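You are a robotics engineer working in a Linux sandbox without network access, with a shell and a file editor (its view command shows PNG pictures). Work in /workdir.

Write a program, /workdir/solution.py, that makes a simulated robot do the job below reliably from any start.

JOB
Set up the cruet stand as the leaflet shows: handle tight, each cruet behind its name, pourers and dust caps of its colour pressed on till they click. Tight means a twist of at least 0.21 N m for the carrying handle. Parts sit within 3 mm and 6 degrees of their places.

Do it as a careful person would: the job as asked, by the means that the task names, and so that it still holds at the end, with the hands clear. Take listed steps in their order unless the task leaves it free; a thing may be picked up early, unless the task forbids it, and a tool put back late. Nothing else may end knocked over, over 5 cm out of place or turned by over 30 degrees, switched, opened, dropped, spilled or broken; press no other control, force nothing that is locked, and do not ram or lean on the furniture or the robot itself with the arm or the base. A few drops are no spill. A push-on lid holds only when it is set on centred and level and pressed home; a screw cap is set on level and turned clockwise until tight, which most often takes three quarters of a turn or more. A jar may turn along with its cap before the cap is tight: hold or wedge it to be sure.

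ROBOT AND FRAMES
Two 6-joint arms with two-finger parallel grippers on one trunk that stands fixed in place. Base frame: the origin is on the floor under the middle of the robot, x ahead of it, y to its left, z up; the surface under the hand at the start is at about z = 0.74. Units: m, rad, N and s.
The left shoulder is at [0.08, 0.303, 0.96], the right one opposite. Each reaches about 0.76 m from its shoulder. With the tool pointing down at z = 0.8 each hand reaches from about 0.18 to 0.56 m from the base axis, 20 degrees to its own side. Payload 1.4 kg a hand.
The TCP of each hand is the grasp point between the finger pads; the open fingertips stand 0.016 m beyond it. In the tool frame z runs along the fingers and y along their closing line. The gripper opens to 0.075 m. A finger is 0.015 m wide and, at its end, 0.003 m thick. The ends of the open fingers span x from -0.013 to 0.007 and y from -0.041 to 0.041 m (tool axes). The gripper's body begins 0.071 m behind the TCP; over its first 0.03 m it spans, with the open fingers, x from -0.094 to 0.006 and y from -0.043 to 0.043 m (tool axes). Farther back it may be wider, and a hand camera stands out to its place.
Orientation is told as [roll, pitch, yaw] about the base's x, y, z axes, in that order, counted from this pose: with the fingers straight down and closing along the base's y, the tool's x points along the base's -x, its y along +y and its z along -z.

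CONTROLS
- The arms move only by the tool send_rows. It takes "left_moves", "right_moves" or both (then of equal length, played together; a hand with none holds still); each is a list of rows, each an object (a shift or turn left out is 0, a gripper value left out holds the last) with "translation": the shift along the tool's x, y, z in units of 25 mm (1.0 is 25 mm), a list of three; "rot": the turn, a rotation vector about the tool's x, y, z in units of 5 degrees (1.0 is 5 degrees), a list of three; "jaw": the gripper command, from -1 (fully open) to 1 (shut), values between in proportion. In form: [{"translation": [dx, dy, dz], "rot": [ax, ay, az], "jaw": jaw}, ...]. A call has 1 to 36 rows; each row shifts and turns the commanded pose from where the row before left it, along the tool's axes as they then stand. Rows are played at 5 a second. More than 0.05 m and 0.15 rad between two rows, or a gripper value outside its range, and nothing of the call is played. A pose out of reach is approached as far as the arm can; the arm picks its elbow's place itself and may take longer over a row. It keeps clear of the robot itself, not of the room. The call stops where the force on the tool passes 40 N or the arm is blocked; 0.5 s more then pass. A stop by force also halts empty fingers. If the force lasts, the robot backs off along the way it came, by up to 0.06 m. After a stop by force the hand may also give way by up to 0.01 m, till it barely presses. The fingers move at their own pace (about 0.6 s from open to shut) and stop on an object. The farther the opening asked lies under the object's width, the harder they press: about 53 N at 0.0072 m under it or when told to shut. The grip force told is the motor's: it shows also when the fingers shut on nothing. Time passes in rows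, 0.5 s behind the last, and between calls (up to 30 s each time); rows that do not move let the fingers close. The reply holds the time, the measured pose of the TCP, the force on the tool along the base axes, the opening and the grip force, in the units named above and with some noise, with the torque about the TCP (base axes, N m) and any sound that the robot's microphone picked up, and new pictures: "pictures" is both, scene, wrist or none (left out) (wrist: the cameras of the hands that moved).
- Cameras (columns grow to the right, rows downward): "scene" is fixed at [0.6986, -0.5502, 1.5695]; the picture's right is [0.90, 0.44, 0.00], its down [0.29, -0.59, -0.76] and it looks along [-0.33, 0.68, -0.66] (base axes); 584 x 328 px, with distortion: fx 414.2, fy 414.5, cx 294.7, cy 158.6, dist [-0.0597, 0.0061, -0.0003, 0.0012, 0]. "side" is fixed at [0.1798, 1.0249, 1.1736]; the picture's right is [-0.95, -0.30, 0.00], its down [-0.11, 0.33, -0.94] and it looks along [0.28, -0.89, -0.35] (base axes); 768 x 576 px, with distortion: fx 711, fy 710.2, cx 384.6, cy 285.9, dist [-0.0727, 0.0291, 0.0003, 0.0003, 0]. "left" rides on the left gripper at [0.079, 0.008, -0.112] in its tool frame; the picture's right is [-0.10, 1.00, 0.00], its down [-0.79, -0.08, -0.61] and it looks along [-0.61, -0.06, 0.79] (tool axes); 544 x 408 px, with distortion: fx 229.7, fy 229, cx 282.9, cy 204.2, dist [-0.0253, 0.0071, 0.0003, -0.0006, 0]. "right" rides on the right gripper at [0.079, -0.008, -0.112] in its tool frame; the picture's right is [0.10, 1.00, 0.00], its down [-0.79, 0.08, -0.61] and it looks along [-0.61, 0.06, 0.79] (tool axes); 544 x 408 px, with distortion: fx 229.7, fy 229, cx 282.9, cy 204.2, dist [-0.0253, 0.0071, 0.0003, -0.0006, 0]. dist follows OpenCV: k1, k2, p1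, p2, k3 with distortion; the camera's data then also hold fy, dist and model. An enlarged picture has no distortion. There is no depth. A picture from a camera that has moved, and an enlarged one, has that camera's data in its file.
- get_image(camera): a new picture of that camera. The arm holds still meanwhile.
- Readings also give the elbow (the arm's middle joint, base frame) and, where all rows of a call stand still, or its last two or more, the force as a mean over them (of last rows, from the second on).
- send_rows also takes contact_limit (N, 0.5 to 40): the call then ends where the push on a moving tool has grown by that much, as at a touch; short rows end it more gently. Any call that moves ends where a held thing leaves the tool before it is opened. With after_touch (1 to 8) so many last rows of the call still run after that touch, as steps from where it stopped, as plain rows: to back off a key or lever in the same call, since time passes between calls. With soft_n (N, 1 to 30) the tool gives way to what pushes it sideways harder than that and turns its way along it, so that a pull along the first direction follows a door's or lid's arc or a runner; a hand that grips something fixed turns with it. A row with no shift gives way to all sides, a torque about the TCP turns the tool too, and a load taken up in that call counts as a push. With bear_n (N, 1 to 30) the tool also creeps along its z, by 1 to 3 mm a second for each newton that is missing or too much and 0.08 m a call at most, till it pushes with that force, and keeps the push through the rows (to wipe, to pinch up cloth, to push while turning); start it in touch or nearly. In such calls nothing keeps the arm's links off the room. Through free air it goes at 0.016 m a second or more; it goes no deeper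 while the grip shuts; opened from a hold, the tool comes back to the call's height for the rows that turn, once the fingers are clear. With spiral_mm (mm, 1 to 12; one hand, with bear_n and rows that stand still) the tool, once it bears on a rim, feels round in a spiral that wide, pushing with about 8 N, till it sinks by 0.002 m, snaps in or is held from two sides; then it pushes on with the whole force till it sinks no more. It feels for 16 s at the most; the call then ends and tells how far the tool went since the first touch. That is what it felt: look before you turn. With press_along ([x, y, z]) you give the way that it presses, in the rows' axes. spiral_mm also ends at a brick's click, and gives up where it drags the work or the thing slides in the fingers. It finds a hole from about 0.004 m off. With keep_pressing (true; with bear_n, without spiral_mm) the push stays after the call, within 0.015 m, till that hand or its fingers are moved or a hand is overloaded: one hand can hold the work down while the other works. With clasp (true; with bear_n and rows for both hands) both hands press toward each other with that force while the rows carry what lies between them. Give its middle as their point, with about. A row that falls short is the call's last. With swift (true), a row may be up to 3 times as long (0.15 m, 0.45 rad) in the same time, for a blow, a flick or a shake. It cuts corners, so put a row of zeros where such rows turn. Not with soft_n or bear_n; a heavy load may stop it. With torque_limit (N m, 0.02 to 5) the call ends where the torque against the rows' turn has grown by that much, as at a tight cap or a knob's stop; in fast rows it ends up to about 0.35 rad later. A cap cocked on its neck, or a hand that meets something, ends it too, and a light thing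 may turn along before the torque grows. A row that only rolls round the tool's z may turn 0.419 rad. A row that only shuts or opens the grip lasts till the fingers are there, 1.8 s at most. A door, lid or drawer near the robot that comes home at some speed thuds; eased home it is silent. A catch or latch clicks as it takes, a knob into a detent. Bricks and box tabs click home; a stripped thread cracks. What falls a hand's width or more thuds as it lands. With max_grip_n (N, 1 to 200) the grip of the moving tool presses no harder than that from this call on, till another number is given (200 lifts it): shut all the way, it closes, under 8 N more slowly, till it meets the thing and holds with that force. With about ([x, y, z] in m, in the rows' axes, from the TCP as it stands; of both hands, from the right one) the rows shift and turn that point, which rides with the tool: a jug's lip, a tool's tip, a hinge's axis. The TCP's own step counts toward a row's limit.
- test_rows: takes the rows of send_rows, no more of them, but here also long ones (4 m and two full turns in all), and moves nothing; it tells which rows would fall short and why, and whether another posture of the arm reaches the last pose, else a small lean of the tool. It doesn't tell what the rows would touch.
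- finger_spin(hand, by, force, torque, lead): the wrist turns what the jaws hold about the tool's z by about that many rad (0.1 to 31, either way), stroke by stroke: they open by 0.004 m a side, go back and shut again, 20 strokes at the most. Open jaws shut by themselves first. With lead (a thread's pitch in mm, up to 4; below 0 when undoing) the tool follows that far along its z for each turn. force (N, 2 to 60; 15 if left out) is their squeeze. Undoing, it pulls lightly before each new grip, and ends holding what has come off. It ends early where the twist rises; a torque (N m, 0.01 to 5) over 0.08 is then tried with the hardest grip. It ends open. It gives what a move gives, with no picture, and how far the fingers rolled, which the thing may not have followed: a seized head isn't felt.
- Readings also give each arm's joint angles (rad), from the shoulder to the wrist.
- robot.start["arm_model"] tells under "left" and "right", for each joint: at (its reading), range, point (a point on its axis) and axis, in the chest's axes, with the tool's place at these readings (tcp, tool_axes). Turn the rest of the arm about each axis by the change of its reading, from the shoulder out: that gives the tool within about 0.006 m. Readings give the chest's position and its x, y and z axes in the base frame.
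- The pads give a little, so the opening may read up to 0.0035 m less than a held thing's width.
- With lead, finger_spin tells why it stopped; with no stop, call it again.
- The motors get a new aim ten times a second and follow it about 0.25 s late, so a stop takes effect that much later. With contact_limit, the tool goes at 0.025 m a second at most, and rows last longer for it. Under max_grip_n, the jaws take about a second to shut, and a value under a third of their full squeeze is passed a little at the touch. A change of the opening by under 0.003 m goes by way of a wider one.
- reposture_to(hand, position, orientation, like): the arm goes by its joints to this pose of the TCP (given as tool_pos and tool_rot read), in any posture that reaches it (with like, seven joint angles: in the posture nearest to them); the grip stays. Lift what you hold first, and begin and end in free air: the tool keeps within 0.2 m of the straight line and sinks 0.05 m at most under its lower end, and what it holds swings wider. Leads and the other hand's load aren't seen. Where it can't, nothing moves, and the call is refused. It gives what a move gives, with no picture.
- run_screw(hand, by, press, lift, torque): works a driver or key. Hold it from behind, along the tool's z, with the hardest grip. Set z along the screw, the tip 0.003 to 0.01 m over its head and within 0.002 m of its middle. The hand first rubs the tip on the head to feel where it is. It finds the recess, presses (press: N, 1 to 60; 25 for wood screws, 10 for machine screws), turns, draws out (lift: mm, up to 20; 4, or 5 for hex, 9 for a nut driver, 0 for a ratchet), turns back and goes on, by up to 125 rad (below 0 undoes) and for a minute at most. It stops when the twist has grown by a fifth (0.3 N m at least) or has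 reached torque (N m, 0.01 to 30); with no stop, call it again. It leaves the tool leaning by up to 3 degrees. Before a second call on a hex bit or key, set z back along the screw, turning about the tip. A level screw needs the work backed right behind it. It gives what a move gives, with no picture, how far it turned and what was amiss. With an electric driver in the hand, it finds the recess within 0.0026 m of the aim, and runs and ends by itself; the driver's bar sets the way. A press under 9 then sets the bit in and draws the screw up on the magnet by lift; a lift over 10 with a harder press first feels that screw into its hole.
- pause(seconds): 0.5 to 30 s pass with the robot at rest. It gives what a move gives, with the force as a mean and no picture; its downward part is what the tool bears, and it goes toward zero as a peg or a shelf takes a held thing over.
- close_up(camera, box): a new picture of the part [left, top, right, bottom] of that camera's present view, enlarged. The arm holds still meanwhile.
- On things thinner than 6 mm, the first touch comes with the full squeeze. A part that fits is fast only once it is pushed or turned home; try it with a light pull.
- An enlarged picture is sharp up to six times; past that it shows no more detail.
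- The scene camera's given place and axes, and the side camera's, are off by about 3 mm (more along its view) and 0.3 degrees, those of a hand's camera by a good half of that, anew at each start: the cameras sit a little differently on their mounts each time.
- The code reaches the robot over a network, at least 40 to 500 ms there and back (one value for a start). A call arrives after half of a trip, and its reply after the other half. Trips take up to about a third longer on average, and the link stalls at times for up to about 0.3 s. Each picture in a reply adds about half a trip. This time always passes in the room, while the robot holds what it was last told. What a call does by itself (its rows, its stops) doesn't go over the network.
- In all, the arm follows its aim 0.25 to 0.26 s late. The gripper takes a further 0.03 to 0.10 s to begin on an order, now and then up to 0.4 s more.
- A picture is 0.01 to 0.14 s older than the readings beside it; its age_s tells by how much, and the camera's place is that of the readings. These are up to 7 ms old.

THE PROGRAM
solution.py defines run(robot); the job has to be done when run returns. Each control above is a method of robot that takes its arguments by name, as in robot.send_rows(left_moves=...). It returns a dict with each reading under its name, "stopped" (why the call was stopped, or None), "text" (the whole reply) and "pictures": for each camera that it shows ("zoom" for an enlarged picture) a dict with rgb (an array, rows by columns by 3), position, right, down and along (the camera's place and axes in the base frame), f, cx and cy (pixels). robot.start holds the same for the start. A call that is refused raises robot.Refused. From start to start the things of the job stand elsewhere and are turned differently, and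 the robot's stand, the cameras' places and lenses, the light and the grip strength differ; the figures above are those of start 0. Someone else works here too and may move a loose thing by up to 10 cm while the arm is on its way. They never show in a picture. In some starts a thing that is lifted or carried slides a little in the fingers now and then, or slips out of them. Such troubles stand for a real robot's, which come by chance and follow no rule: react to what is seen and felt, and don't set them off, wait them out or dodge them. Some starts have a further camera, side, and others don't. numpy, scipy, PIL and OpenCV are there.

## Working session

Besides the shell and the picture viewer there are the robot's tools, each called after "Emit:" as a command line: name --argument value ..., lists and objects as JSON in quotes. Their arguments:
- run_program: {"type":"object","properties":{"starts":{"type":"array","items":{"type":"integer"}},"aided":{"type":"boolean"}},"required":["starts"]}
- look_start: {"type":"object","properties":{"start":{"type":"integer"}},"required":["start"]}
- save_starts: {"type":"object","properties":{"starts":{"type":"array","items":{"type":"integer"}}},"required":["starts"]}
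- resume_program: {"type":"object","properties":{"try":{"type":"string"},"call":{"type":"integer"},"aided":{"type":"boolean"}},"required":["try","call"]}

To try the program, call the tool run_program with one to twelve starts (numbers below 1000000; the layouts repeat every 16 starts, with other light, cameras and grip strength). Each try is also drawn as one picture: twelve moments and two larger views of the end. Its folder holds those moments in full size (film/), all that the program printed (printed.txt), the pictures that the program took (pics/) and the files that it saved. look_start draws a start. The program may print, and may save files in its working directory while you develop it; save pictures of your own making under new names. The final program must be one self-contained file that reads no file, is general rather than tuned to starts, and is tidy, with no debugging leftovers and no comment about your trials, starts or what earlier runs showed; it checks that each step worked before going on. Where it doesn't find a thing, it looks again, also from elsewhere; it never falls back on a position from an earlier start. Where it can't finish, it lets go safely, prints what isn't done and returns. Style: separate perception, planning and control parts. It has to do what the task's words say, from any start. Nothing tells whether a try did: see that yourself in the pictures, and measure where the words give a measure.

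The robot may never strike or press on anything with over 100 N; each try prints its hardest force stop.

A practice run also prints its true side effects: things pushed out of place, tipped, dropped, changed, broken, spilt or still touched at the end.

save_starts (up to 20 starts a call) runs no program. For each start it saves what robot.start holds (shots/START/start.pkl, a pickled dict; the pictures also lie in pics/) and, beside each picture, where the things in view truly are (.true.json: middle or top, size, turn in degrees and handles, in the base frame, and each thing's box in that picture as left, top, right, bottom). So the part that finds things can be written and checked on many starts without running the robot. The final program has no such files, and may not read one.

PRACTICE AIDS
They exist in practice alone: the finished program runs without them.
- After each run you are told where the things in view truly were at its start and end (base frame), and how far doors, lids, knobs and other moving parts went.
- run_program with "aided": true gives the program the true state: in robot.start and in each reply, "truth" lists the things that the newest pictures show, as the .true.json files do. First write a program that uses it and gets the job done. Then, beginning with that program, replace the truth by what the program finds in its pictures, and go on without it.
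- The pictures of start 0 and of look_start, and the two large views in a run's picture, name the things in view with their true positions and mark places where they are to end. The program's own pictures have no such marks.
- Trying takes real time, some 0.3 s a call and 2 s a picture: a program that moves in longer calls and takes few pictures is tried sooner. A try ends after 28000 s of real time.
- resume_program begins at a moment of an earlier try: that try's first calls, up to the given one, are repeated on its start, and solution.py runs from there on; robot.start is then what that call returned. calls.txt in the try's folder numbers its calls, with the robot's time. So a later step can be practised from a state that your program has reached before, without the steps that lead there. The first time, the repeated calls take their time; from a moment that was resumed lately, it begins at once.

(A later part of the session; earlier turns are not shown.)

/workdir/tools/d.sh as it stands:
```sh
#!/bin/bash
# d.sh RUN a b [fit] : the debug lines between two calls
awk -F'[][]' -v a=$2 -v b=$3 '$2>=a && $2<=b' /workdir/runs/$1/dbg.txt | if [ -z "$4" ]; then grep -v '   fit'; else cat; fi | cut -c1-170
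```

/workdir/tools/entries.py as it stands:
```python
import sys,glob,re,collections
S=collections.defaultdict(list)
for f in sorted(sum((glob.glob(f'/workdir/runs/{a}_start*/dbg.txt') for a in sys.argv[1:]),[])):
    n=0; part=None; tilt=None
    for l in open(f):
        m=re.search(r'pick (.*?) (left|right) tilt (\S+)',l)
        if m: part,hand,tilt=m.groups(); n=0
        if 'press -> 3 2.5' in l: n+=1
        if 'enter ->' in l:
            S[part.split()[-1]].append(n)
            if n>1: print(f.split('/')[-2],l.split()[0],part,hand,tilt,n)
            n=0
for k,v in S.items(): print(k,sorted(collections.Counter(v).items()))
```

Emit:
run_program --starts '[528,546,516,550,524,545,506,539,513,504,91,92]' --aided true

```text
start 528: the program ran to its end; ended at 838 s after 451 calls; force stops 0; side effects: none; picture: runs/025_start528/film.png
truly, at the start (base frame, m): marble base middle [0.461, 0.498, 0.787], turned 145.0 degrees; walnut guard middle [0.45, 0.211, 0.746], turned -122.0 degrees; oil cruet middle [0.56, 0.168, 0.804], turned -105.0 degrees; vinegar cruet middle [0.463, 0.348, 0.804], turned -157.0 degrees; carrying handle middle [0.502, -0.039, 0.806], turned -124.0 degrees; green pourer middle [0.535, 0.011, 0.783], turned -124.0 degrees; green dust cap middle [0.381, -0.004, 0.751], turned -64.0 degrees; red pourer middle [0.568, 0.06, 0.783], turned -124.0 degrees; red dust cap middle [0.301, -0.086, 0.751], turned -112.0 degrees; long dark slat middle [0.325, -0.448, 0.749], turned -90.0 degrees; green name slat middle [0.38, -0.448, 0.749], turned -90.0 degrees; long dark slat middle [0.435, -0.448, 0.749], turned -90.0 degrees; long dark slat middle [0.49, -0.448, 0.749], turned -90.0 degrees; long pale slat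 middle [0.545, -0.448, 0.749], turned -90.0 degrees; floor board middle [0.325, -0.673, 0.747], turned -90.0 degrees; long dark slat middle [0.6, -0.448, 0.749], turned -90.0 degrees
truly, at the end (base frame, m): marble base middle [0.461, 0.497, 0.787], turned 145.0 degrees; walnut guard middle [0.456, 0.49, 0.816], turned 145.0 degrees; oil cruet middle [0.495, 0.463, 0.82], turned -9.0 degrees; vinegar cruet middle [0.418, 0.517, 0.82], turned 168.0 degrees; carrying handle middle [0.456, 0.49, 0.882], turned -14.0 degrees; green pourer middle [0.495, 0.463, 0.899], turned -30.0 degrees; green dust cap middle [0.495, 0.463, 0.927], turned -68.0 degrees; red pourer middle [0.418, 0.517, 0.899], turned -170.0 degrees; red dust cap middle [0.418, 0.517, 0.927], turned 72.0 degrees; long dark slat middle [0.325, -0.448, 0.749], turned -90.0 degrees; green name slat middle [0.38, -0.448, 0.749], turned -90.0 degrees; long dark slat middle [0.435, -0.448, 0.749], turned -90.0 degrees; long dark slat middle [0.49, -0.448, 0.749], turned -90.0 degrees; long pale slat middle [0.545, -0.448, 0.749], turned -90.0 degrees; peg block middle [0.533, 0.011, 0.754], turned -125.0 degrees
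The cruet stand is set up.

start 546: the program ran to its end; ended at 1229 s after 833 calls; force stops 0; side effects: none; picture: runs/025_start546/film.png
truly, at the start (base frame, m): marble base middle [0.4, 0.064, 0.787], turned -90.0 degrees; walnut guard middle [0.28, 0.22, 0.746], turned -173.0 degrees; oil cruet middle [0.478, 0.227, 0.804], turned -35.0 degrees; vinegar cruet middle [0.289, 0.3, 0.804], turned 173.0 degrees; carrying handle middle [0.451, -0.207, 0.806], turned -93.0 degrees; green pourer middle [0.455, -0.148, 0.783], turned -93.0 degrees; green dust cap middle [0.306, 0.008, 0.751], turned -60.0 degrees; red pourer middle [0.458, -0.09, 0.783], turned -93.0 degrees; red dust cap middle [0.303, -0.106, 0.751], turned -87.0 degrees; peg block middle [0.454, -0.15, 0.754], turned -93.0 degrees; leaflet middle [0.643, 0.117, 0.873], turned -93.0 degrees; green name slat middle [0.33, -0.498, 0.749], turned -90.0 degrees; long dark slat middle [0.275, -0.498, 0.749], turned -90.0 degrees; long dark slat middle [0.385, -0.498, 0.749], turned -90.0 degrees; long dark slat middle [0.44, -0.498, 0.749], turned -90.0 degrees
truly, at the end (base frame, m): marble base middle [0.398, 0.065, 0.787], turned -90.0 degrees; walnut guard middle [0.408, 0.065, 0.816], turned 90.0 degrees; oil cruet middle [0.407, 0.111, 0.82], turned -125.0 degrees; vinegar cruet middle [0.409, 0.018, 0.82], turned 150.0 degrees; carrying handle middle [0.407, 0.065, 0.882], turned 45.0 degrees; green pourer middle [0.407, 0.111, 0.899], turned -124.0 degrees; green dust cap middle [0.407, 0.111, 0.927], turned 53.0 degrees; red pourer middle [0.409, 0.018, 0.899], turned -2.0 degrees; red dust cap middle [0.409, 0.018, 0.927], turned -77.0 degrees; peg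 block middle [0.455, -0.147, 0.754], turned -92.0 degrees; long dark slat middle [0.275, -0.498, 0.749], turned -90.0 degrees; green name slat middle [0.33, -0.498, 0.749], turned -90.0 degrees; long dark slat middle [0.385, -0.498, 0.749], turned -90.0 degrees; long dark slat middle [0.44, -0.498, 0.749], turned -90.0 degrees; leaflet middle [0.643, 0.117, 0.873], turned -93.0 degrees; long pale slat middle [0.495, -0.498, 0.749], turned -90.0 degrees
handle: the handle has slid in the fingers
handle: the handle has slid in the fingers
handle: the handle has been put down anew
green pourer: the green pourer does not go in
red pourer: the red pourer does not go in
red pourer: the red pourer does not go in
The cruet stand is set up.

start 516: the program ran to its end; ended at 812 s after 452 calls; force stops 0; side effects: none; picture: runs/025_start516/film.png
truly, at the start (base frame, m): marble base middle [0.269, 0.062, 0.787], turned 169.0 degrees; walnut guard middle [0.238, -0.159, 0.746], turned 65.0 degrees; oil cruet middle [0.436, 0.039, 0.804], turned -7.0 degrees; vinegar cruet middle [0.43, 0.157, 0.804], turned -85.0 degrees; carrying handle middle [0.42, -0.293, 0.806], turned -109.0 degrees; green pourer middle [0.439, -0.236, 0.783], turned -109.0 degrees; green dust cap middle [0.338, -0.06, 0.751], turned -118.0 degrees; red pourer middle [0.458, -0.181, 0.783], turned -109.0 degrees; red dust cap middle [0.329, -0.225, 0.751], turned -121.0 degrees; peg block middle [0.438, -0.238, 0.754], turned -109.0 degrees; long dark slat middle [0.335, -0.548, 0.749], turned -90.0 degrees; green name slat middle [0.28, -0.548, 0.749], turned -90.0 degrees; leaflet middle [0.611, 0.14, 0.873], turned -87.0 degrees; long dark slat middle [0.39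, -0.548, 0.749], turned -90.0 degrees; long dark slat middle [0.225, -0.548, 0.749], turned -90.0 degrees; long pale slat middle [0.445, -0.548, 0.749], turned -90.0 degrees
truly, at the end (base frame, m): marble base middle [0.269, 0.062, 0.787], turned 169.0 degrees; walnut guard middle [0.268, 0.053, 0.816], turned -11.0 degrees; oil cruet middle [0.314, 0.044, 0.82], turned -47.0 degrees; vinegar cruet middle [0.221, 0.062, 0.82], turned -96.0 degrees; carrying handle middle [0.268, 0.053, 0.882], turned -11.0 degrees; green pourer middle [0.314, 0.044, 0.899], turned -79.0 degrees; green dust cap middle [0.314, 0.044, 0.927], turned 162.0 degrees; red pourer middle [0.221, 0.062, 0.899], turned -119.0 degrees; red dust cap middle [0.221, 0.062, 0.927], turned -32.0 degrees; peg block middle [0.438, -0.239, 0.754], turned -109.0 degrees; leaflet middle [0.611, 0.14, 0.873], turned -87.0 degrees; green name slat middle [0.28, -0.548, 0.749], turned -90.0 degrees; long dark slat middle [0.335, -0.548, 0.749], turned -90.0 degrees; long dark slat middle [0.225, -0.548, 0.749], turned -90.0 degrees; long dark slat middle [0.39, -0.548, 0.749], turned -90.0 degrees; long pale slat middle [0.445, -0.548, 0.749], turned -90.0 degrees
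The cruet stand is set up.

start 550: the program ran to its end; ended at 657 s after 437 calls; force stops 0; side effects: none; picture: runs/025_start550/film.png
truly, at the start (base frame, m): marble base middle [0.407, 0.118, 0.787], turned -84.0 degrees; walnut guard middle [0.275, 0.263, 0.746], turned -86.0 degrees; oil cruet middle [0.464, 0.301, 0.804], turned -49.0 degrees; vinegar cruet middle [0.402, 0.389, 0.804], turned -53.0 degrees; carrying handle middle [0.431, -0.182, 0.806], turned -108.0 degrees; green pourer middle [0.45, -0.125, 0.783], turned -108.0 degrees; green dust cap middle [0.264, -0.051, 0.751], turned -60.0 degrees; red pourer middle [0.467, -0.07, 0.783], turned -108.0 degrees; red dust cap middle [0.233, 0.001, 0.751], turned -67.0 degrees; green name slat middle [0.28, -0.448, 0.749], turned -90.0 degrees; long dark slat middle [0.335, -0.448, 0.749], turned -90.0 degrees; long dark slat middle [0.225, -0.448, 0.749], turned -90.0 degrees; long dark slat middle [0.39, -0.448, 0.749], turned -90.0 degrees; long pale slat middle [0.445, -0.448, 0.749], turned -90.0 degrees; long dark slat middle [0.5, -0.448, 0.749], turned -90.0 degrees; leaflet middle [0.619, 0.13, 0.873], turned -90.0 degrees
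truly, at the end (base frame, m): marble base middle [0.405, 0.118, 0.787], turned -85.0 degrees; walnut guard middle [0.415, 0.118, 0.816], turned -85.0 degrees; oil cruet middle [0.411, 0.165, 0.82], turned -133.0 degrees; vinegar cruet middle [0.418, 0.071, 0.82], turned -68.0 degrees; carrying handle middle [0.414, 0.119, 0.882], turned -5.0 degrees; green pourer middle [0.411, 0.165, 0.899], turned -142.0 degrees; green dust cap middle [0.411, 0.165, 0.927], turned 137.0 degrees; red pourer middle [0.418, 0.071, 0.899], turned -24.0 degrees; red dust cap middle [0.418, 0.071, 0.927], turned -31.0 degrees; peg block middle [0.447, -0.126, 0.754], turned -108.0 degrees; green name slat middle [0.28, -0.448, 0.749], turned -90.0 degrees; long dark slat middle [0.335, -0.448, 0.749], turned -90.0 degrees; long dark slat middle [0.225, -0.448, 0.749], turned -90.0 degrees; long dark slat middle [0.39, -0.448, 0.749], turned -90.0 degrees; long pale slat middle [0.445, -0.448, 0.749], turned -90.0 degrees; leaflet middle [0.619, 0.13, 0.873], turned -90.0 degrees
The cruet stand is set up.

start 524: the program ran to its end; ended at 645 s after 475 calls; force stops 0; side effects: none; picture: runs/025_start524/film.png
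truly, at the start (base frame, m): marble base middle [0.518, 0.106, 0.787], turned -78.0 degrees; walnut guard middle [0.337, 0.174, 0.746], turned -89.0 degrees; oil cruet middle [0.546, 0.3, 0.804], turned 148.0 degrees; vinegar cruet middle [0.43, 0.393, 0.804], turned 119.0 degrees; carrying handle middle [0.506, -0.187, 0.806], turned -109.0 degrees; green pourer middle [0.526, -0.131, 0.783], turned -109.0 degrees; green dust cap middle [0.426, -0.028, 0.751], turned -143.0 degrees; red pourer middle [0.545, -0.076, 0.783], turned -109.0 degrees; red dust cap middle [0.363, 0.0, 0.751], turned -90.0 degrees; long dark slat middle [0.325, -0.448, 0.749], turned -90.0 degrees; green name slat middle [0.38, -0.448, 0.749], turned -90.0 degrees; long dark slat middle [0.435, -0.448, 0.749], turned -90.0 degrees; long dark slat middle [0.49, -0.448, 0.749], turned -90.0 degrees; floor board middle [0.325, -0.673, 0.747], turned -90.0 degrees; floor board middle [0.387, -0.673, 0.747], turned -90.0 degrees; long pale slat middle [0.545, -0.448, 0.749], turned -90.0 degrees
truly, at the end (base frame, m): marble base middle [0.517, 0.105, 0.787], turned -78.0 degrees; walnut guard middle [0.526, 0.107, 0.816], turned -79.0 degrees; oil cruet middle [0.517, 0.154, 0.82], turned 83.0 degrees; vinegar cruet middle [0.535, 0.062, 0.82], turned 101.0 degrees; carrying handle middle [0.526, 0.107, 0.882], turned -22.0 degrees; green pourer middle [0.517, 0.154, 0.899], turned -158.0 degrees; green dust cap middle [0.517, 0.154, 0.927], turned -152.0 degrees; red pourer middle [0.535, 0.062, 0.899], turned -47.0 degrees; red dust cap middle [0.535, 0.062, 0.927], turned -158.0 degrees; long dark slat middle [0.325, -0.448, 0.749], turned -90.0 degrees; green name slat middle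 [0.38, -0.448, 0.749], turned -90.0 degrees; peg block middle [0.526, -0.133, 0.754], turned -109.0 degrees; long dark slat middle [0.435, -0.448, 0.749], turned -90.0 degrees; long dark slat middle [0.49, -0.448, 0.749], turned -90.0 degrees; long pale slat middle [0.545, -0.448, 0.749], turned -90.0 degrees; leaflet middle [0.698, 0.145, 0.873], turned -91.0 degrees
The cruet stand is set up.

start 545: the program ran to its end; ended at 855 s after 528 calls; force stops 0; side effects: none; picture: runs/025_start545/film.png
truly, at the start (base frame, m): marble base middle [0.399, 0.166, 0.787], turned 47.0 degrees; walnut guard middle [0.376, -0.017, 0.746], turned -168.0 degrees; oil cruet middle [0.557, 0.09, 0.804], turned -79.0 degrees; vinegar cruet middle [0.569, 0.206, 0.804], turned -50.0 degrees; carrying handle middle [0.507, -0.267, 0.806], turned -115.0 degrees; green pourer middle [0.533, -0.212, 0.783], turned -115.0 degrees; green dust cap middle [0.42, -0.142, 0.751], turned -15.0 degrees; red pourer middle [0.557, -0.16, 0.783], turned -115.0 degrees; red dust cap middle [0.386, -0.222, 0.751], turned -103.0 degrees; long dark slat middle [0.325, -0.548, 0.749], turned -90.0 degrees; green name slat middle [0.38, -0.548, 0.749], turned -90.0 degrees; long dark slat middle [0.435, -0.548, 0.749], turned -90.0 degrees; long dark slat middle [0.49, -0.548, 0.749], turned -90.0 degrees; long pale slat middle [0.545, -0.548, 0.749], turned -90.0 degrees; floor board middle [0.325, -0.773, 0.747], turned -90.0 degrees; floor board middle [0.387, -0.773, 0.747], turned -90.0 degrees
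truly, at the end (base frame, m): marble base middle [0.399, 0.166, 0.787], turned 47.0 degrees; walnut guard middle [0.392, 0.172, 0.816], turned -133.0 degrees; oil cruet middle [0.361, 0.138, 0.82], turned -33.0 degrees; vinegar cruet middle [0.424, 0.207, 0.82], turned -174.0 degrees; carrying handle middle [0.392, 0.172, 0.882], turned -50.0 degrees; green pourer middle [0.361, 0.138, 0.899], turned -69.0 degrees; green dust cap middle [0.361, 0.138, 0.927], turned 51.0 degrees; red pourer middle [0.424, 0.207, 0.899], turned -149.0 degrees; red dust cap middle [0.424, 0.207, 0.927], turned -77.0 degrees; peg block middle [0.529, -0.215, 0.754], turned -115.0 degrees; long dark slat middle [0.325, -0.548, 0.749], turned -90.0 degrees; green name slat middle [0.38, -0.548, 0.749], turned -90.0 degrees; long dark slat middle [0.435, -0.548, 0.749], turned -90.0 degrees
The cruet stand is set up.

start 506: the program ran to its end; ended at 732 s after 499 calls; force stops 0; side effects: none; picture: runs/025_start506/film.png
truly, at the start (base frame, m): marble base middle [0.462, 0.058, 0.787], turned 131.0 degrees; walnut guard middle [0.297, 0.221, 0.746], turned -89.0 degrees; oil cruet middle [0.424, 0.249, 0.804], turned -30.0 degrees; vinegar cruet middle [0.548, 0.351, 0.804], turned 78.0 degrees; carrying handle middle [0.441, -0.233, 0.806], turned -89.0 degrees; green pourer middle [0.439, -0.173, 0.783], turned -89.0 degrees; green dust cap middle [0.298, -0.045, 0.751], turned -43.0 degrees; red pourer middle [0.438, -0.115, 0.783], turned -89.0 degrees; red dust cap middle [0.497, -0.136, 0.751], turned -1.0 degrees; long dark slat middle [0.275, -0.498, 0.749], turned -90.0 degrees; green name slat middle [0.33, -0.498, 0.749], turned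 -90.0 degrees; long dark slat middle [0.385, -0.498, 0.749], turned -90.0 degrees; long dark slat middle [0.44, -0.498, 0.749], turned -90.0 degrees; long pale slat middle [0.495, -0.498, 0.749], turned -90.0 degrees; floor board middle [0.275, -0.723, 0.747], turned -90.0 degrees; floor board middle [0.337, -0.723, 0.747], turned -90.0 degrees
truly, at the end (base frame, m): marble base middle [0.462, 0.058, 0.787], turned 131.0 degrees; walnut guard middle [0.455, 0.052, 0.816], turned -49.0 degrees; oil cruet middle [0.485, 0.016, 0.82], turned 21.0 degrees; vinegar cruet middle [0.424, 0.087, 0.82], turned 26.0 degrees; carrying handle middle [0.455, 0.052, 0.882], turned -26.0 degrees; green pourer middle [0.485, 0.016, 0.899], turned 3.0 degrees; green dust cap middle [0.485, 0.016, 0.927], turned 39.0 degrees; red pourer middle [0.424, 0.087, 0.899], turned -80.0 degrees; red dust cap middle [0.424, 0.087, 0.927], turned 61.0 degrees; peg block middle [0.439, -0.175, 0.754], turned -88.0 degrees; long dark slat middle [0.275, -0.498, 0.749], turned -90.0 degrees; green name slat middle [0.33, -0.498, 0.749], turned -90.0 degrees; long dark slat middle [0.385, -0.498, 0.749], turned -90.0 degrees; long dark slat middle [0.44, -0.498, 0.749], turned -90.0 degrees; long pale slat middle [0.495, -0.498, 0.749], turned -90.0 degrees
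The cruet stand is set up.

start 539: the program ran to its end; ended at 798 s after 512 calls; force stops 0; side effects: none; picture: runs/025_start539/film.png
truly, at the start (base frame, m): marble base middle [0.468, 0.048, 0.787], turned 91.0 degrees; walnut guard middle [0.285, 0.141, 0.746], turned -67.0 degrees; oil cruet middle [0.377, 0.278, 0.804], turned -112.0 degrees; vinegar cruet middle [0.305, 0.415, 0.804], turned -133.0 degrees; carrying handle middle [0.454, -0.244, 0.806], turned -86.0 degrees; green pourer middle [0.449, -0.185, 0.783], turned -86.0 degrees; green dust cap middle [0.305, -0.069, 0.751], turned -125.0 degrees; red pourer middle [0.445, -0.127, 0.783], turned -86.0 degrees; red dust cap middle [0.369, -0.024, 0.751], turned -139.0 degrees; long dark slat middle [0.275, -0.498, 0.749], turned -90.0 degrees; green name slat middle [0.33, -0.498, 0.749], turned -90.0 degrees; long dark slat middle [0.385, -0.498, 0.749], turned -90.0 degrees; long dark slat middle [0.44, -0.498, 0.749], turned -90.0 degrees; long pale slat middle [0.495, -0.498, 0.749], turned -90.0 degrees; floor board middle [0.275, -0.723, 0.747], turned -90.0 degrees; floor board middle [0.337, -0.723, 0.747], turned -90.0 degrees
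truly, at the end (base frame, m): marble base middle [0.467, 0.048, 0.787], turned 90.0 degrees; walnut guard middle [0.458, 0.049, 0.816], turned -90.0 degrees; oil cruet middle [0.458, 0.001, 0.82], turned -93.0 degrees; vinegar cruet middle [0.457, 0.096, 0.82], turned 66.0 degrees; carrying handle middle [0.458, 0.048, 0.882], turned -15.0 degrees; green pourer middle [0.458, 0.001, 0.899], turned -6.0 degrees; green dust cap middle [0.458, 0.001, 0.927], turned -100.0 degrees; red pourer middle [0.457, 0.096, 0.899], turned -115.0 degrees; red dust cap middle [0.457, 0.096, 0.927], turned -87.0 degrees; peg block middle [0.448, -0.185, 0.754], turned -85.0 degrees; long dark slat middle [0.275, -0.498, 0.749], turned -90.0 degrees; green name slat middle [0.33, -0.498, 0.749], turned -90.0 degrees; long dark slat middle [0.385, -0.498, 0.749], turned -90.0 degrees; long dark slat middle [0.44, -0.498, 0.749], turned -90.0 degrees; long pale slat middle [0.495, -0.498, 0.749], turned -90.0 degrees
The cruet stand is set up.

start 513: the program ran to its end; ended at 738 s after 523 calls; force stops 0; side effects: none; picture: runs/025_start513/film.png
truly, at the start (base frame, m): marble base middle [0.399, 0.166, 0.787], turned 47.0 degrees; walnut guard middle [0.376, -0.017, 0.746], turned -168.0 degrees; oil cruet middle [0.557, 0.09, 0.804], turned -79.0 degrees; vinegar cruet middle [0.569, 0.206, 0.804], turned -50.0 degrees; carrying handle middle [0.507, -0.267, 0.806], turned -115.0 degrees; green pourer middle [0.533, -0.212, 0.783], turned -115.0 degrees; green dust cap middle [0.42, -0.142, 0.751], turned -15.0 degrees; red pourer middle [0.557, -0.16, 0.783], turned -115.0 degrees; red dust cap middle [0.386, -0.222, 0.751], turned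 -103.0 degrees; long dark slat middle [0.325, -0.548, 0.749], turned -90.0 degrees; green name slat middle [0.38, -0.548, 0.749], turned -90.0 degrees; long dark slat middle [0.435, -0.548, 0.749], turned -90.0 degrees; long dark slat middle [0.49, -0.548, 0.749], turned -90.0 degrees; long pale slat middle [0.545, -0.548, 0.749], turned -90.0 degrees; floor board middle [0.325, -0.773, 0.747], turned -90.0 degrees; floor board middle [0.387, -0.773, 0.747], turned -90.0 degrees
truly, at the end (base frame, m): marble base middle [0.4, 0.166, 0.787], turned 48.0 degrees; walnut guard middle [0.393, 0.172, 0.816], turned -132.0 degrees; oil cruet middle [0.36, 0.138, 0.82], turned -31.0 degrees; vinegar cruet middle [0.425, 0.207, 0.82], turned -172.0 degrees; carrying handle middle [0.393, 0.172, 0.882], turned -49.0 degrees; green pourer middle [0.36, 0.138, 0.899], turned -67.0 degrees; green dust cap middle [0.36, 0.138, 0.927], turned 35.0 degrees; red pourer middle [0.425, 0.207, 0.899], turned -159.0 degrees; red dust cap middle [0.425, 0.207, 0.927], turned -76.0 degrees; peg block middle [0.531, -0.214, 0.754], turned -115.0 degrees; long dark slat middle [0.325, -0.548, 0.749], turned -90.0 degrees; green name slat middle [0.38, -0.548, 0.749], turned -90.0 degrees; long dark slat middle [0.435, -0.548, 0.749], turned -90.0 degrees
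The cruet stand is set up.

start 504: the program ran to its end; ended at 723 s after 442 calls; force stops 0; side effects: none; picture: runs/025_start504/film.png
truly, at the start (base frame, m): marble base middle [0.299, 0.046, 0.787], turned -82.0 degrees; walnut guard middle [0.286, 0.307, 0.746], turned -69.0 degrees; oil cruet middle [0.439, 0.262, 0.804], turned -167.0 degrees; vinegar cruet middle [0.512, 0.377, 0.804], turned -122.0 degrees; carrying handle middle [0.44, -0.114, 0.806], turned -91.0 degrees; green pourer middle [0.441, -0.054, 0.783], turned -91.0 degrees; green dust cap middle [0.33, -0.089, 0.751], turned -168.0 degrees; red pourer middle [0.442, 0.004, 0.783], turned -91.0 degrees; red dust cap middle [0.291, -0.149, 0.751], turned 104.0 degrees; peg block middle [0.441, -0.056, 0.754], turned -91.0 degrees; leaflet middle [0.6, 0.07, 0.873], turned -93.0 degrees; green name slat middle [0.28, -0.498, 0.749], turned -90.0 degrees; long dark slat middle [0.335, -0.498, 0.749], turned -90.0 degrees
truly, at the end (base frame, m): marble base middle [0.299, 0.046, 0.787], turned -82.0 degrees; walnut guard middle [0.308, 0.047, 0.816], turned -82.0 degrees; oil cruet middle [0.301, 0.093, 0.82], turned 112.0 degrees; vinegar cruet middle [0.314, 0.0, 0.82], turned 136.0 degrees; carrying handle middle [0.308, 0.047, 0.882], turned -30.0 degrees; green pourer middle [0.301, 0.093, 0.899], turned -173.0 degrees; green dust cap middle [0.301, 0.093, 0.927], turned -130.0 degrees; red pourer middle [0.314, 0.0, 0.899], turned -23.0 degrees; red dust cap middle [0.314, 0.0, 0.927], turned 81.0 degrees; peg block middle [0.44, -0.056, 0.754], turned -91.0 degrees; leaflet middle [0.6, 0.07, 0.873], turned -93.0 degrees; green name slat middle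 [0.28, -0.498, 0.749], turned -90.0 degrees; long dark slat middle [0.335, -0.498, 0.749], turned -90.0 degrees; long dark slat middle [0.225, -0.498, 0.749], turned -90.0 degrees; long dark slat middle [0.39, -0.498, 0.749], turned -90.0 degrees; long pale slat middle [0.445, -0.498, 0.749], turned -90.0 degrees
The cruet stand is set up.

start 91: the program ran to its end; ended at 794 s after 506 calls; force stops 0; side effects: none; picture: runs/025_start91/film.png
truly, at the start (base frame, m): marble base middle [0.468, 0.048, 0.787], turned 91.0 degrees; walnut guard middle [0.285, 0.141, 0.746], turned -67.0 degrees; oil cruet middle [0.377, 0.278, 0.804], turned -112.0 degrees; vinegar cruet middle [0.305, 0.415, 0.804], turned -133.0 degrees; carrying handle middle [0.454, -0.244, 0.806], turned -86.0 degrees; green pourer middle [0.449, -0.185, 0.783], turned -86.0 degrees; green dust cap middle [0.305, -0.069, 0.751], turned -125.0 degrees; red pourer middle [0.445, -0.127, 0.783], turned -86.0 degrees; red dust cap middle [0.369, -0.024, 0.751], turned -139.0 degrees; peg block middle [0.449, -0.187, 0.754], turned -86.0 degrees; leaflet middle [0.662, -0.018, 0.873], turned -93.0 degrees; green name slat middle [0.33, -0.498, 0.749], turned -90.0 degrees; long dark slat middle [0.275, -0.498, 0.749], turned -90.0 degrees; long dark slat middle [0.385, -0.498, 0.749], turned -90.0 degrees
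truly, at the end (base frame, m): marble base middle [0.468, 0.048, 0.787], turned 90.0 degrees; walnut guard middle [0.458, 0.048, 0.816], turned -90.0 degrees; oil cruet middle [0.458, 0.001, 0.82], turned -102.0 degrees; vinegar cruet middle [0.458, 0.095, 0.82], turned 66.0 degrees; carrying handle middle [0.459, 0.048, 0.882], turned -24.0 degrees; green pourer middle [0.458, 0.001, 0.899], turned -5.0 degrees; green dust cap middle [0.458, 0.001, 0.927], turned -180.0 degrees; red pourer middle [0.458, 0.095, 0.899], turned -124.0 degrees; red dust cap middle [0.458, 0.095, 0.927], turned -107.0 degrees; peg block middle [0.448, -0.186, 0.754], turned -85.0 degrees; long dark slat middle [0.275, -0.498, 0.749], turned -90.0 degrees; green name slat middle [0.33, -0.498, 0.749], turned -90.0 degrees; long dark slat middle [0.385, -0.498, 0.749], turned -90.0 degrees; long dark slat middle [0.44, -0.498, 0.749], turned -90.0 degrees; long pale slat middle [0.495, -0.498, 0.749], turned -90.0 degrees
The cruet stand is set up.

start 92: the program ran to its end; ended at 732 s after 498 calls; force stops 0; side effects: none; picture: runs/025_start92/film.png
truly, at the start (base frame, m): marble base middle [0.518, 0.106, 0.787], turned -78.0 degrees; walnut guard middle [0.337, 0.173, 0.746], turned -89.0 degrees; oil cruet middle [0.546, 0.3, 0.804], turned 148.0 degrees; vinegar cruet middle [0.43, 0.393, 0.804], turned 119.0 degrees; carrying handle middle [0.506, -0.188, 0.806], turned -109.0 degrees; green pourer middle [0.526, -0.131, 0.783], turned -109.0 degrees; green dust cap middle [0.426, -0.028, 0.751], turned -143.0 degrees; red pourer middle [0.545, -0.076, 0.783], turned -109.0 degrees; red dust cap middle [0.363, 0.0, 0.751], turned -90.0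 degrees; long dark slat middle [0.325, -0.448, 0.749], turned -90.0 degrees; green name slat middle [0.38, -0.448, 0.749], turned -90.0 degrees; long dark slat middle [0.435, -0.448, 0.749], turned -90.0 degrees; long dark slat middle [0.49, -0.448, 0.749], turned -90.0 degrees; floor board middle [0.325, -0.673, 0.747], turned -90.0 degrees; floor board middle [0.387, -0.673, 0.747], turned -90.0 degrees; long pale slat middle [0.545, -0.448, 0.749], turned -90.0 degrees
truly, at the end (base frame, m): marble base middle [0.514, 0.104, 0.787], turned -81.0 degrees; walnut guard middle [0.523, 0.105, 0.816], turned -81.0 degrees; oil cruet middle [0.515, 0.152, 0.82], turned 72.0 degrees; vinegar cruet middle [0.53, 0.059, 0.82], turned 118.0 degrees; carrying handle middle [0.523, 0.105, 0.882], turned -34.0 degrees; green pourer middle [0.515, 0.152, 0.899], turned -106.0 degrees; green dust cap middle [0.515, 0.152, 0.927], turned -160.0 degrees; red pourer middle [0.53, 0.059, 0.899], turned -39.0 degrees; red dust cap middle [0.53, 0.059, 0.927], turned -101.0 degrees; long dark slat middle [0.325, -0.448, 0.749], turned -90.0 degrees; green name slat middle [0.38, -0.448, 0.749], turned -90.0 degrees; peg block middle [0.525, -0.132, 0.754], turned -110.0 degrees; long dark slat middle [0.435, -0.448, 0.749], turned -90.0 degrees; long dark slat middle [0.49, -0.448, 0.749], turned -90.0 degrees; long pale slat middle [0.545, -0.448, 0.749], turned -90.0 degrees; leaflet middle [0.698, 0.145, 0.873], turned -91.0 degrees
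The cruet stand is set up.
```

```bash
cd /workdir/tools && python entries.py 025; grep -n "mount =====" ../runs/025_start546/dbg.txt | tail -5; ./d.sh 025_start546 440 770 | grep -v "suspects\|recover" | cut -c1-150 | head -70
```

```text
025_start546 [231] handle right 1.35 2
025_start546 [555] green pourer left 0.60 4
025_start546 [738] red pourer right 0.30 11
025_start92 [408] red pourer right 0.75 2
guard [(0, 12)]
handle [(0, 11), (2, 1)]
cruet [(0, 48)]
pourer [(0, 21), (2, 1), (4, 1), (11, 1)]
cap [(0, 24)]
267:[409] mount ===== red cruet
292:[461] mount ===== green pourer
342:[563] mount ===== red pourer
431:[746] mount ===== green cap
453:[789] mount ===== red cap
[444] enter -> red cruet off [ 0.5 -1.9 58.4] turn [ 1.2 -1.6 -0. ] fast False TRUE ([2.9, 2.0, 57.8], 2, 163.0) 
[452] enter -> red cruet off [ 0.6 -0.9  1.9] turn [ 1.  -0.5 -0. ] fast False TRUE ([1.9, 1.0, 0.8], 1, 163.0) 
[454] press -> 4 0 F [1.5 0.7 2.2]  red cruet off [ 0.9 -1.5 -0. ] turn [ 0.4 -0.3 -0. ] fast False TRUE ([1.9, 1.0, -1.2], 0, 163.0)
[456] confirm_entry -> red cruet off [-0.6  0.6  0.3] turn [ 0.4 -0.2 -0. ] fast False TRUE ([1.9, 1.0, -1.2], 0, 163.0) 
[456] bed -> red cruet off [-0.6  0.6  0.3] turn [ 0.4 -0.2 -0. ] fast False TRUE ([1.9, 1.0, -1.2], 0, 163.0) 
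[461] insert -> red cruet off [-0.8  0.4  0.3] turn [-0.1 -0.  -0. ] fast False TRUE ([0.9, -0.0, -1.2], 0, 163.0) 
[461] mount -> 
[461] mount ===== green pourer
[461] pick green pourer left tilt 0.60 width 0.027600000000000003 cost 0.57
[479] pick -> w 0.0264
[485] bring_over -> green pourer off [-0.   2.7 35. ] turn [ 0.9  0.2 -0. ] fast False TRUE ([2.8, 1.5, 35.0], 1, -159.0) 
[494] press -> 3 0 F [0.8 0.1 2.6]  green pourer off [ 0.1  2.8 15.3] turn [-0.  -1.2 -0. ] fast False TRUE ([5.0, -0.3, 16.0], 1, -158.0)
[495] press -> 3 1.5 F [-1.  -0.2  1.3]  green pourer off [ 0.3  6.1 15.6] turn [-0.1 -0.5  0. ] fast False TRUE ([9.0, -1.3, 16.0], 0, -158.0)
[496] press -> 3 2.5 F [-1.   1.2  0.9]  green pourer off [-11.    8.6   8.9] turn [-2.8 -0.2  0. ] fast False TRUE ([12.0, 11.7, 8.0], 3, -158.0)
[508] press -> 3 0 F [-2.8  0.7  1. ]  green pourer off [ 0.2  2.  15.1] turn [-0.2 -0.5  0. ] fast False TRUE ([3.9, -1.3, 16.0], 1, -158.0)
[509] press -> 3 1.5 F [ 0.9 -0.5  3. ]  green pourer off [ 0.4  3.3 15.3] turn [-0.3 -0.3  0. ] fast False TRUE ([5.9, -1.3, 16.0], 0, -158.0)
[510] press -> 3 2.5 F [ 2.3 -0.9 -0.2]  green pourer off [-6.7 11.5 10.2] turn [-2.4  1.2  0. ] fast False TRUE ([15.9, 7.7, 9.0], 3, -157.0)
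[521] press -> 3 0 F [-0.4 -0.2  2.6]  green pourer off [ 0.3  0.4 15.3] turn [-0.1 -0.9 -0. ] fast False TRUE ([3.1, -2.0, 16.0], 1, -157.0)
[522] press -> 3 1.5 F [-1.9  0.8  2.6]  green pourer off [ 0.9  2.  15.1] turn [-0.  -0.7 -0. ] fast False TRUE ([5.1, -2.0, 16.0], 0, -157.0)
[523] press -> 3 2.5 F [-0.2 -0.6  3.4]  green pourer off [ 1.6  5.  15.5] turn [ 0.  -0.1  0. ] fast False TRUE ([8.1, -3.0, 16.0], 0, -157.0)
[538] press -> 3 0 F [ 1.8 -0.6  3.3]  green pourer off [-0.   0.7 15.8] turn [-0.  -0.3 -0. ] fast False TRUE ([3.2, -0.8, 16.0], 0, -157.0)
[539] press -> 3 1.5 F [ 1.  -0.2  1.1]  green pourer off [-0.1  1.  15.6] turn [-0.  -0.2 -0. ] fast False TRUE ([3.2, -0.8, 16.0], 0, -157.0)
[540] press -> 3 2.5 F [-2.3  0.6  1.4]  green pourer off [-1.1  4.1 15.5] turn [-0.4  0.5  0. ] fast False TRUE ([6.2, -0.8, 16.0], 1, -157.0)
[541] SETBACK the green pourer does not go in
[549] bring_over -> green pourer off [ 1.   1.1 35.1] turn [-0.1  0.1 -0. ] fast False TRUE ([1.2, -0.9, 35.0], 0, -119.0) 
[555] enter -> green pourer off [-0.8 -1.5  8.2] turn [-0.8 -2.3 -0. ] fast False TRUE ([1.6, -0.6, 9.0], 2, -119.0) 
[557] press -> 8 0 F [-0.1  0.7  8.1]  green pourer off [-1.6 -1.1 -0.5] turn [-0.8 -0.4 -0. ] fast False TRUE ([0.6, -0.6, 1.0], 1, -119.0)
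[558] press -> 13 0 F [ 0.4  0.2 12.6] snap green pourer off [-2.5 -2.2 -1.8] turn [-1.  -0.7 -0. ] fast False TRUE ([0.6, 0.4, 0.0], 1, -119.0)
[558] click -> green pourer off [ 0.  0. -0.] turn [-0. -0.  0.] fast True TRUE ([0.6, 0.4, 0.0], 1, -119.0) snap
[563] insert -> green pourer off [-0.2  0.2 -0.3] turn [ 0.4 -0.2  0. ] fast True TRUE ([0.6, 0.5, 0.0], 0, -119.0) snap
[563] mount -> 
[563] mount ===== red pourer
[563] pick red pourer right tilt 0.30 width 0.027600000000000003 cost 0.26
[578] pick -> w 0.0264
[583] bring_over -> red pourer off [ 1.   4.  33.5] turn [ 0.9  0.2 -0. ] fast False TRUE ([2.0, 5.2, 33.0], 1, -2.0) 
[592] press -> 3 0 F [1.4 1.6 3.2]  red pourer off [ 2.1  2.2 16. ] turn [ 1.  -0.2  0. ] fast False TRUE ([4.1, 5.5, 16.0], 1, -2.0)
[593] press -> 3 1.5 F [-3.  -2.   0.5]  red pourer off [ 2.7  2.  16.3] turn [ 1.1 -0.1  0. ] fast False TRUE ([6.1, 4.5, 16.0], 1, -2.0)
[594] press -> 3 2.5 F [-2.1 -1.5  0.4]  red pourer off [ 3.8  5.8 16.5] turn [0.4 0.1 0. ] fast False TRUE ([5.1, 11.5, 17.0], 0, -1.0)
[604] press -> 3 0 F [-1.1 -1.8  0.8]  red pourer off [ 1.5  1.  15.7] turn [ 0.6 -0.3  0. ] fast False TRUE ([4.2, 3.4, 16.0], 1, -1.0)
[605] press -> 3 1.5 F [4.6 4.7 4.2]  red pourer off [ 4.7  4.8 16.2] turn [0.2 0.6 0. ] fast False TRUE ([7.2, 6.4, 16.0], 1, -1.0)
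[606] press -> 3 2.5 F [2.8 2.3 1.8]  red pourer off [ 7.9 11.3 15. ] turn [-0.6  1.6  0. ] fast False TRUE ([11.2, 13.4, 13.0], 2, -1.0)
[615] press -> 3 0 F [-1.6 -1.5 -0.2]  red pourer off [ 0.3  0.3 16.4] turn [ 1.1 -0.4  0. ] fast False TRUE ([2.2, 3.5, 16.0], 1, -1.0)
[616] press -> 3 1.5 F [3.5 1.6 1.8]  red pourer off [ 3.5  2.7 16.5] turn [0.8 0.3 0. ] fast False TRUE ([6.2, 5.5, 16.0], 1, -1.0)
[617] press -> 3 2.5 F [1.  1.6 0.5]  red pourer off [ 9.  10.1 14.6] turn [-0.3  1.5  0. ] fast False TRUE ([12.2, 13.5, 13.0], 2, 0.0)
[626] press -> 3 0 F [1.3 1.8 3.1]  red pourer off [ 0.9  1.4 16. ] turn [ 0.9 -0.3  0. ] fast False TRUE ([3.2, 3.5, 16.0], 1, 0.0)
[627] press -> 3 1.5 F [2.  1.  2.8]  red pourer off [ 4.   6.5 15.9] turn [0.  0.5 0. ] fast False TRUE ([6.2, 8.5, 16.0], 1, 0.0)
[628] press -> 3 2.5 F [-2.9 -1.  -1.1]  red pourer off [-4.7 11.6 12.6] turn [-1.1 -1.  -0. ] fast False TRUE ([-1.8, 18.5, 11.0], 2, 1.0)
[629] SETBACK the red pourer does not go in
[637] bring_over -> red pourer off [ 0.9  2.5 37. ] turn [-0.2  0.8  0. ] fast False TRUE ([1.4, 2.4, 36.0], 1, -2.0) 
[646] press -> 3 0 F [-1.2 -0.5  1.6]  red pourer off [ 0.   0.2 16. ] turn [ 0.9 -0.6  0. ] fast False TRUE ([2.3, 2.3, 16.0], 1, -2.0)
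[647] press -> 3 1.5 F [-1.2  0.3  0.6]  red pourer off [ 1.9  3.3 16. ] turn [ 0.3 -0.2  0. ] fast False TRUE ([5.3, 5.3, 16.0], 0, -2.0)
[648] press -> 3 2.5 F [1.6 1.8 2.8]  red pourer off [ 5.2 10.7 16.7] turn [-1.2  0.7  0. ] fast False TRUE ([7.3, 14.3, 16.0], 2, -2.0)
[658] press -> 3 0 F [-0.9 -0.9  1.7]  red pourer off [ 1.2  0.9 16.4] turn [ 0.7 -0.3  0. ] fast False TRUE ([4.3, 3.4, 16.0], 1, -3.0)
[659] press -> 3 1.5 F [-0.5  0.8  1.8]  red pourer off [ 3.   5.1 16.6] turn [-0.2  0.1  0. ] fast False TRUE ([5.3, 7.4, 16.0], 0, -2.0)
[660] press -> 3 2.5 F [0.7 2.8 3.6]  red pourer off [ 1.5  9.7 16.9] turn [-1.3 -0.1 -0. ] fast False TRUE ([2.3, 14.4, 16.0], 1, -2.0)
[670] press -> 3 0 F [1.6 1.8 3.7]  red pourer off [ 1.4  0.5 16. ] turn [ 0.6 -0.4  0. ] fast False TRUE ([3.3, 2.4, 16.0], 1, -3.0)
[671] press -> 3 1.5 F [-2.6 -2.1 -0.1]  red pourer off [ 3.4  2.3 16.7] turn [0.4 0.1 0. ] fast False TRUE ([7.3, 3.4, 16.0], 1, -3.0)
[672] press -> 3 2.5 F [0.6 1.9 2. ]  red pourer off [ 0.8  6.1 16.3] turn [-0.5 -0.3 -0. ] fast False TRUE ([1.3, 11.4, 16.0], 1, -2.0)
[683] press -> 3 0 F [2.  0.4 5. ]  red pourer off [ 0.4  1.7 16.1] turn [0.3 0.1 0. ] fast False TRUE ([2.4, 3.4, 16.0], 0, -3.0)
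[684] press -> 3 1.5 F [-3.1 -2.4  1.1]  red pourer off [ 1.6  1.3 15.9] turn [0.5 0.4 0. ] fast False TRUE ([4.4, 3.4, 16.0], 1, -3.0)
[685] press -> 3 2.5 F [1.4 2.  3.1]  red pourer off [ 6.3  6.5 16.3] turn [-0.4  1.6  0. ] fast False TRUE ([11.4, 6.4, 16.0], 2, -3.0)
[686] SETBACK the red pourer does not go in
[694] bring_over -> red pourer off [ 0.4  1.3 34.7] turn [0.1 0.2 0. ] fast False TRUE ([1.4, 2.4, 34.0], 0, -2.0) 
[702] press -> 3 0 F [1.2 1.1 2.3]  red pourer off [ 1.2  1.1 16.6] turn [-0.2  0.  -0. ] fast False TRUE ([4.4, 2.4, 16.0], 0, -2.0)
[703] press -> 3 1.5 F [-2.6 -1.6  0.2]  red pourer off [ 4.7  2.4 16.8] turn [-0.3  0.8  0. ] fast False TRUE ([7.4, 3.4, 16.0], 1, -2.0)
[704] press -> 3 2.5 F [0.9 0.5 1.3]  red pourer off [ 1.2 -1.8 12.1] turn [ 0.5 -0.   0. ] fast False TRUE ([2.4, 2.4, 11.0], 1, -2.0)
[716] press -> 3 0 F [1.7 1.4 3.8]  red pourer off [ 1.2  0.9 16.2] turn [0.2 0.  0. ] fast False TRUE ([3.5, 2.6, 16.0], 0, -2.0)
[717] press -> 3 1.5 F [2.1 1.9 3.2]  red pourer off [ 0.3  3.3 16.4] turn [-0.4 -0.2 -0. ] fast False TRUE ([2.5, 5.6, 16.0], 1, -2.0)
[718] press -> 3 2.5 F [-1.1  0.1  1.7]  red pourer off [ 0.9  9.2 16.3] turn [-1.6 -0.1 -0. ] fast False TRUE ([1.5, 12.6, 16.0], 2, -2.0)
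[726] press -> 3 0 F [-1.2 -0.3  2.1]  red pourer off [ 1.4  0.8 15.9] turn [ 0.3 -0.5  0. ] fast False TRUE ([3.4, 1.4, 16.0], 1, -2.0)
```

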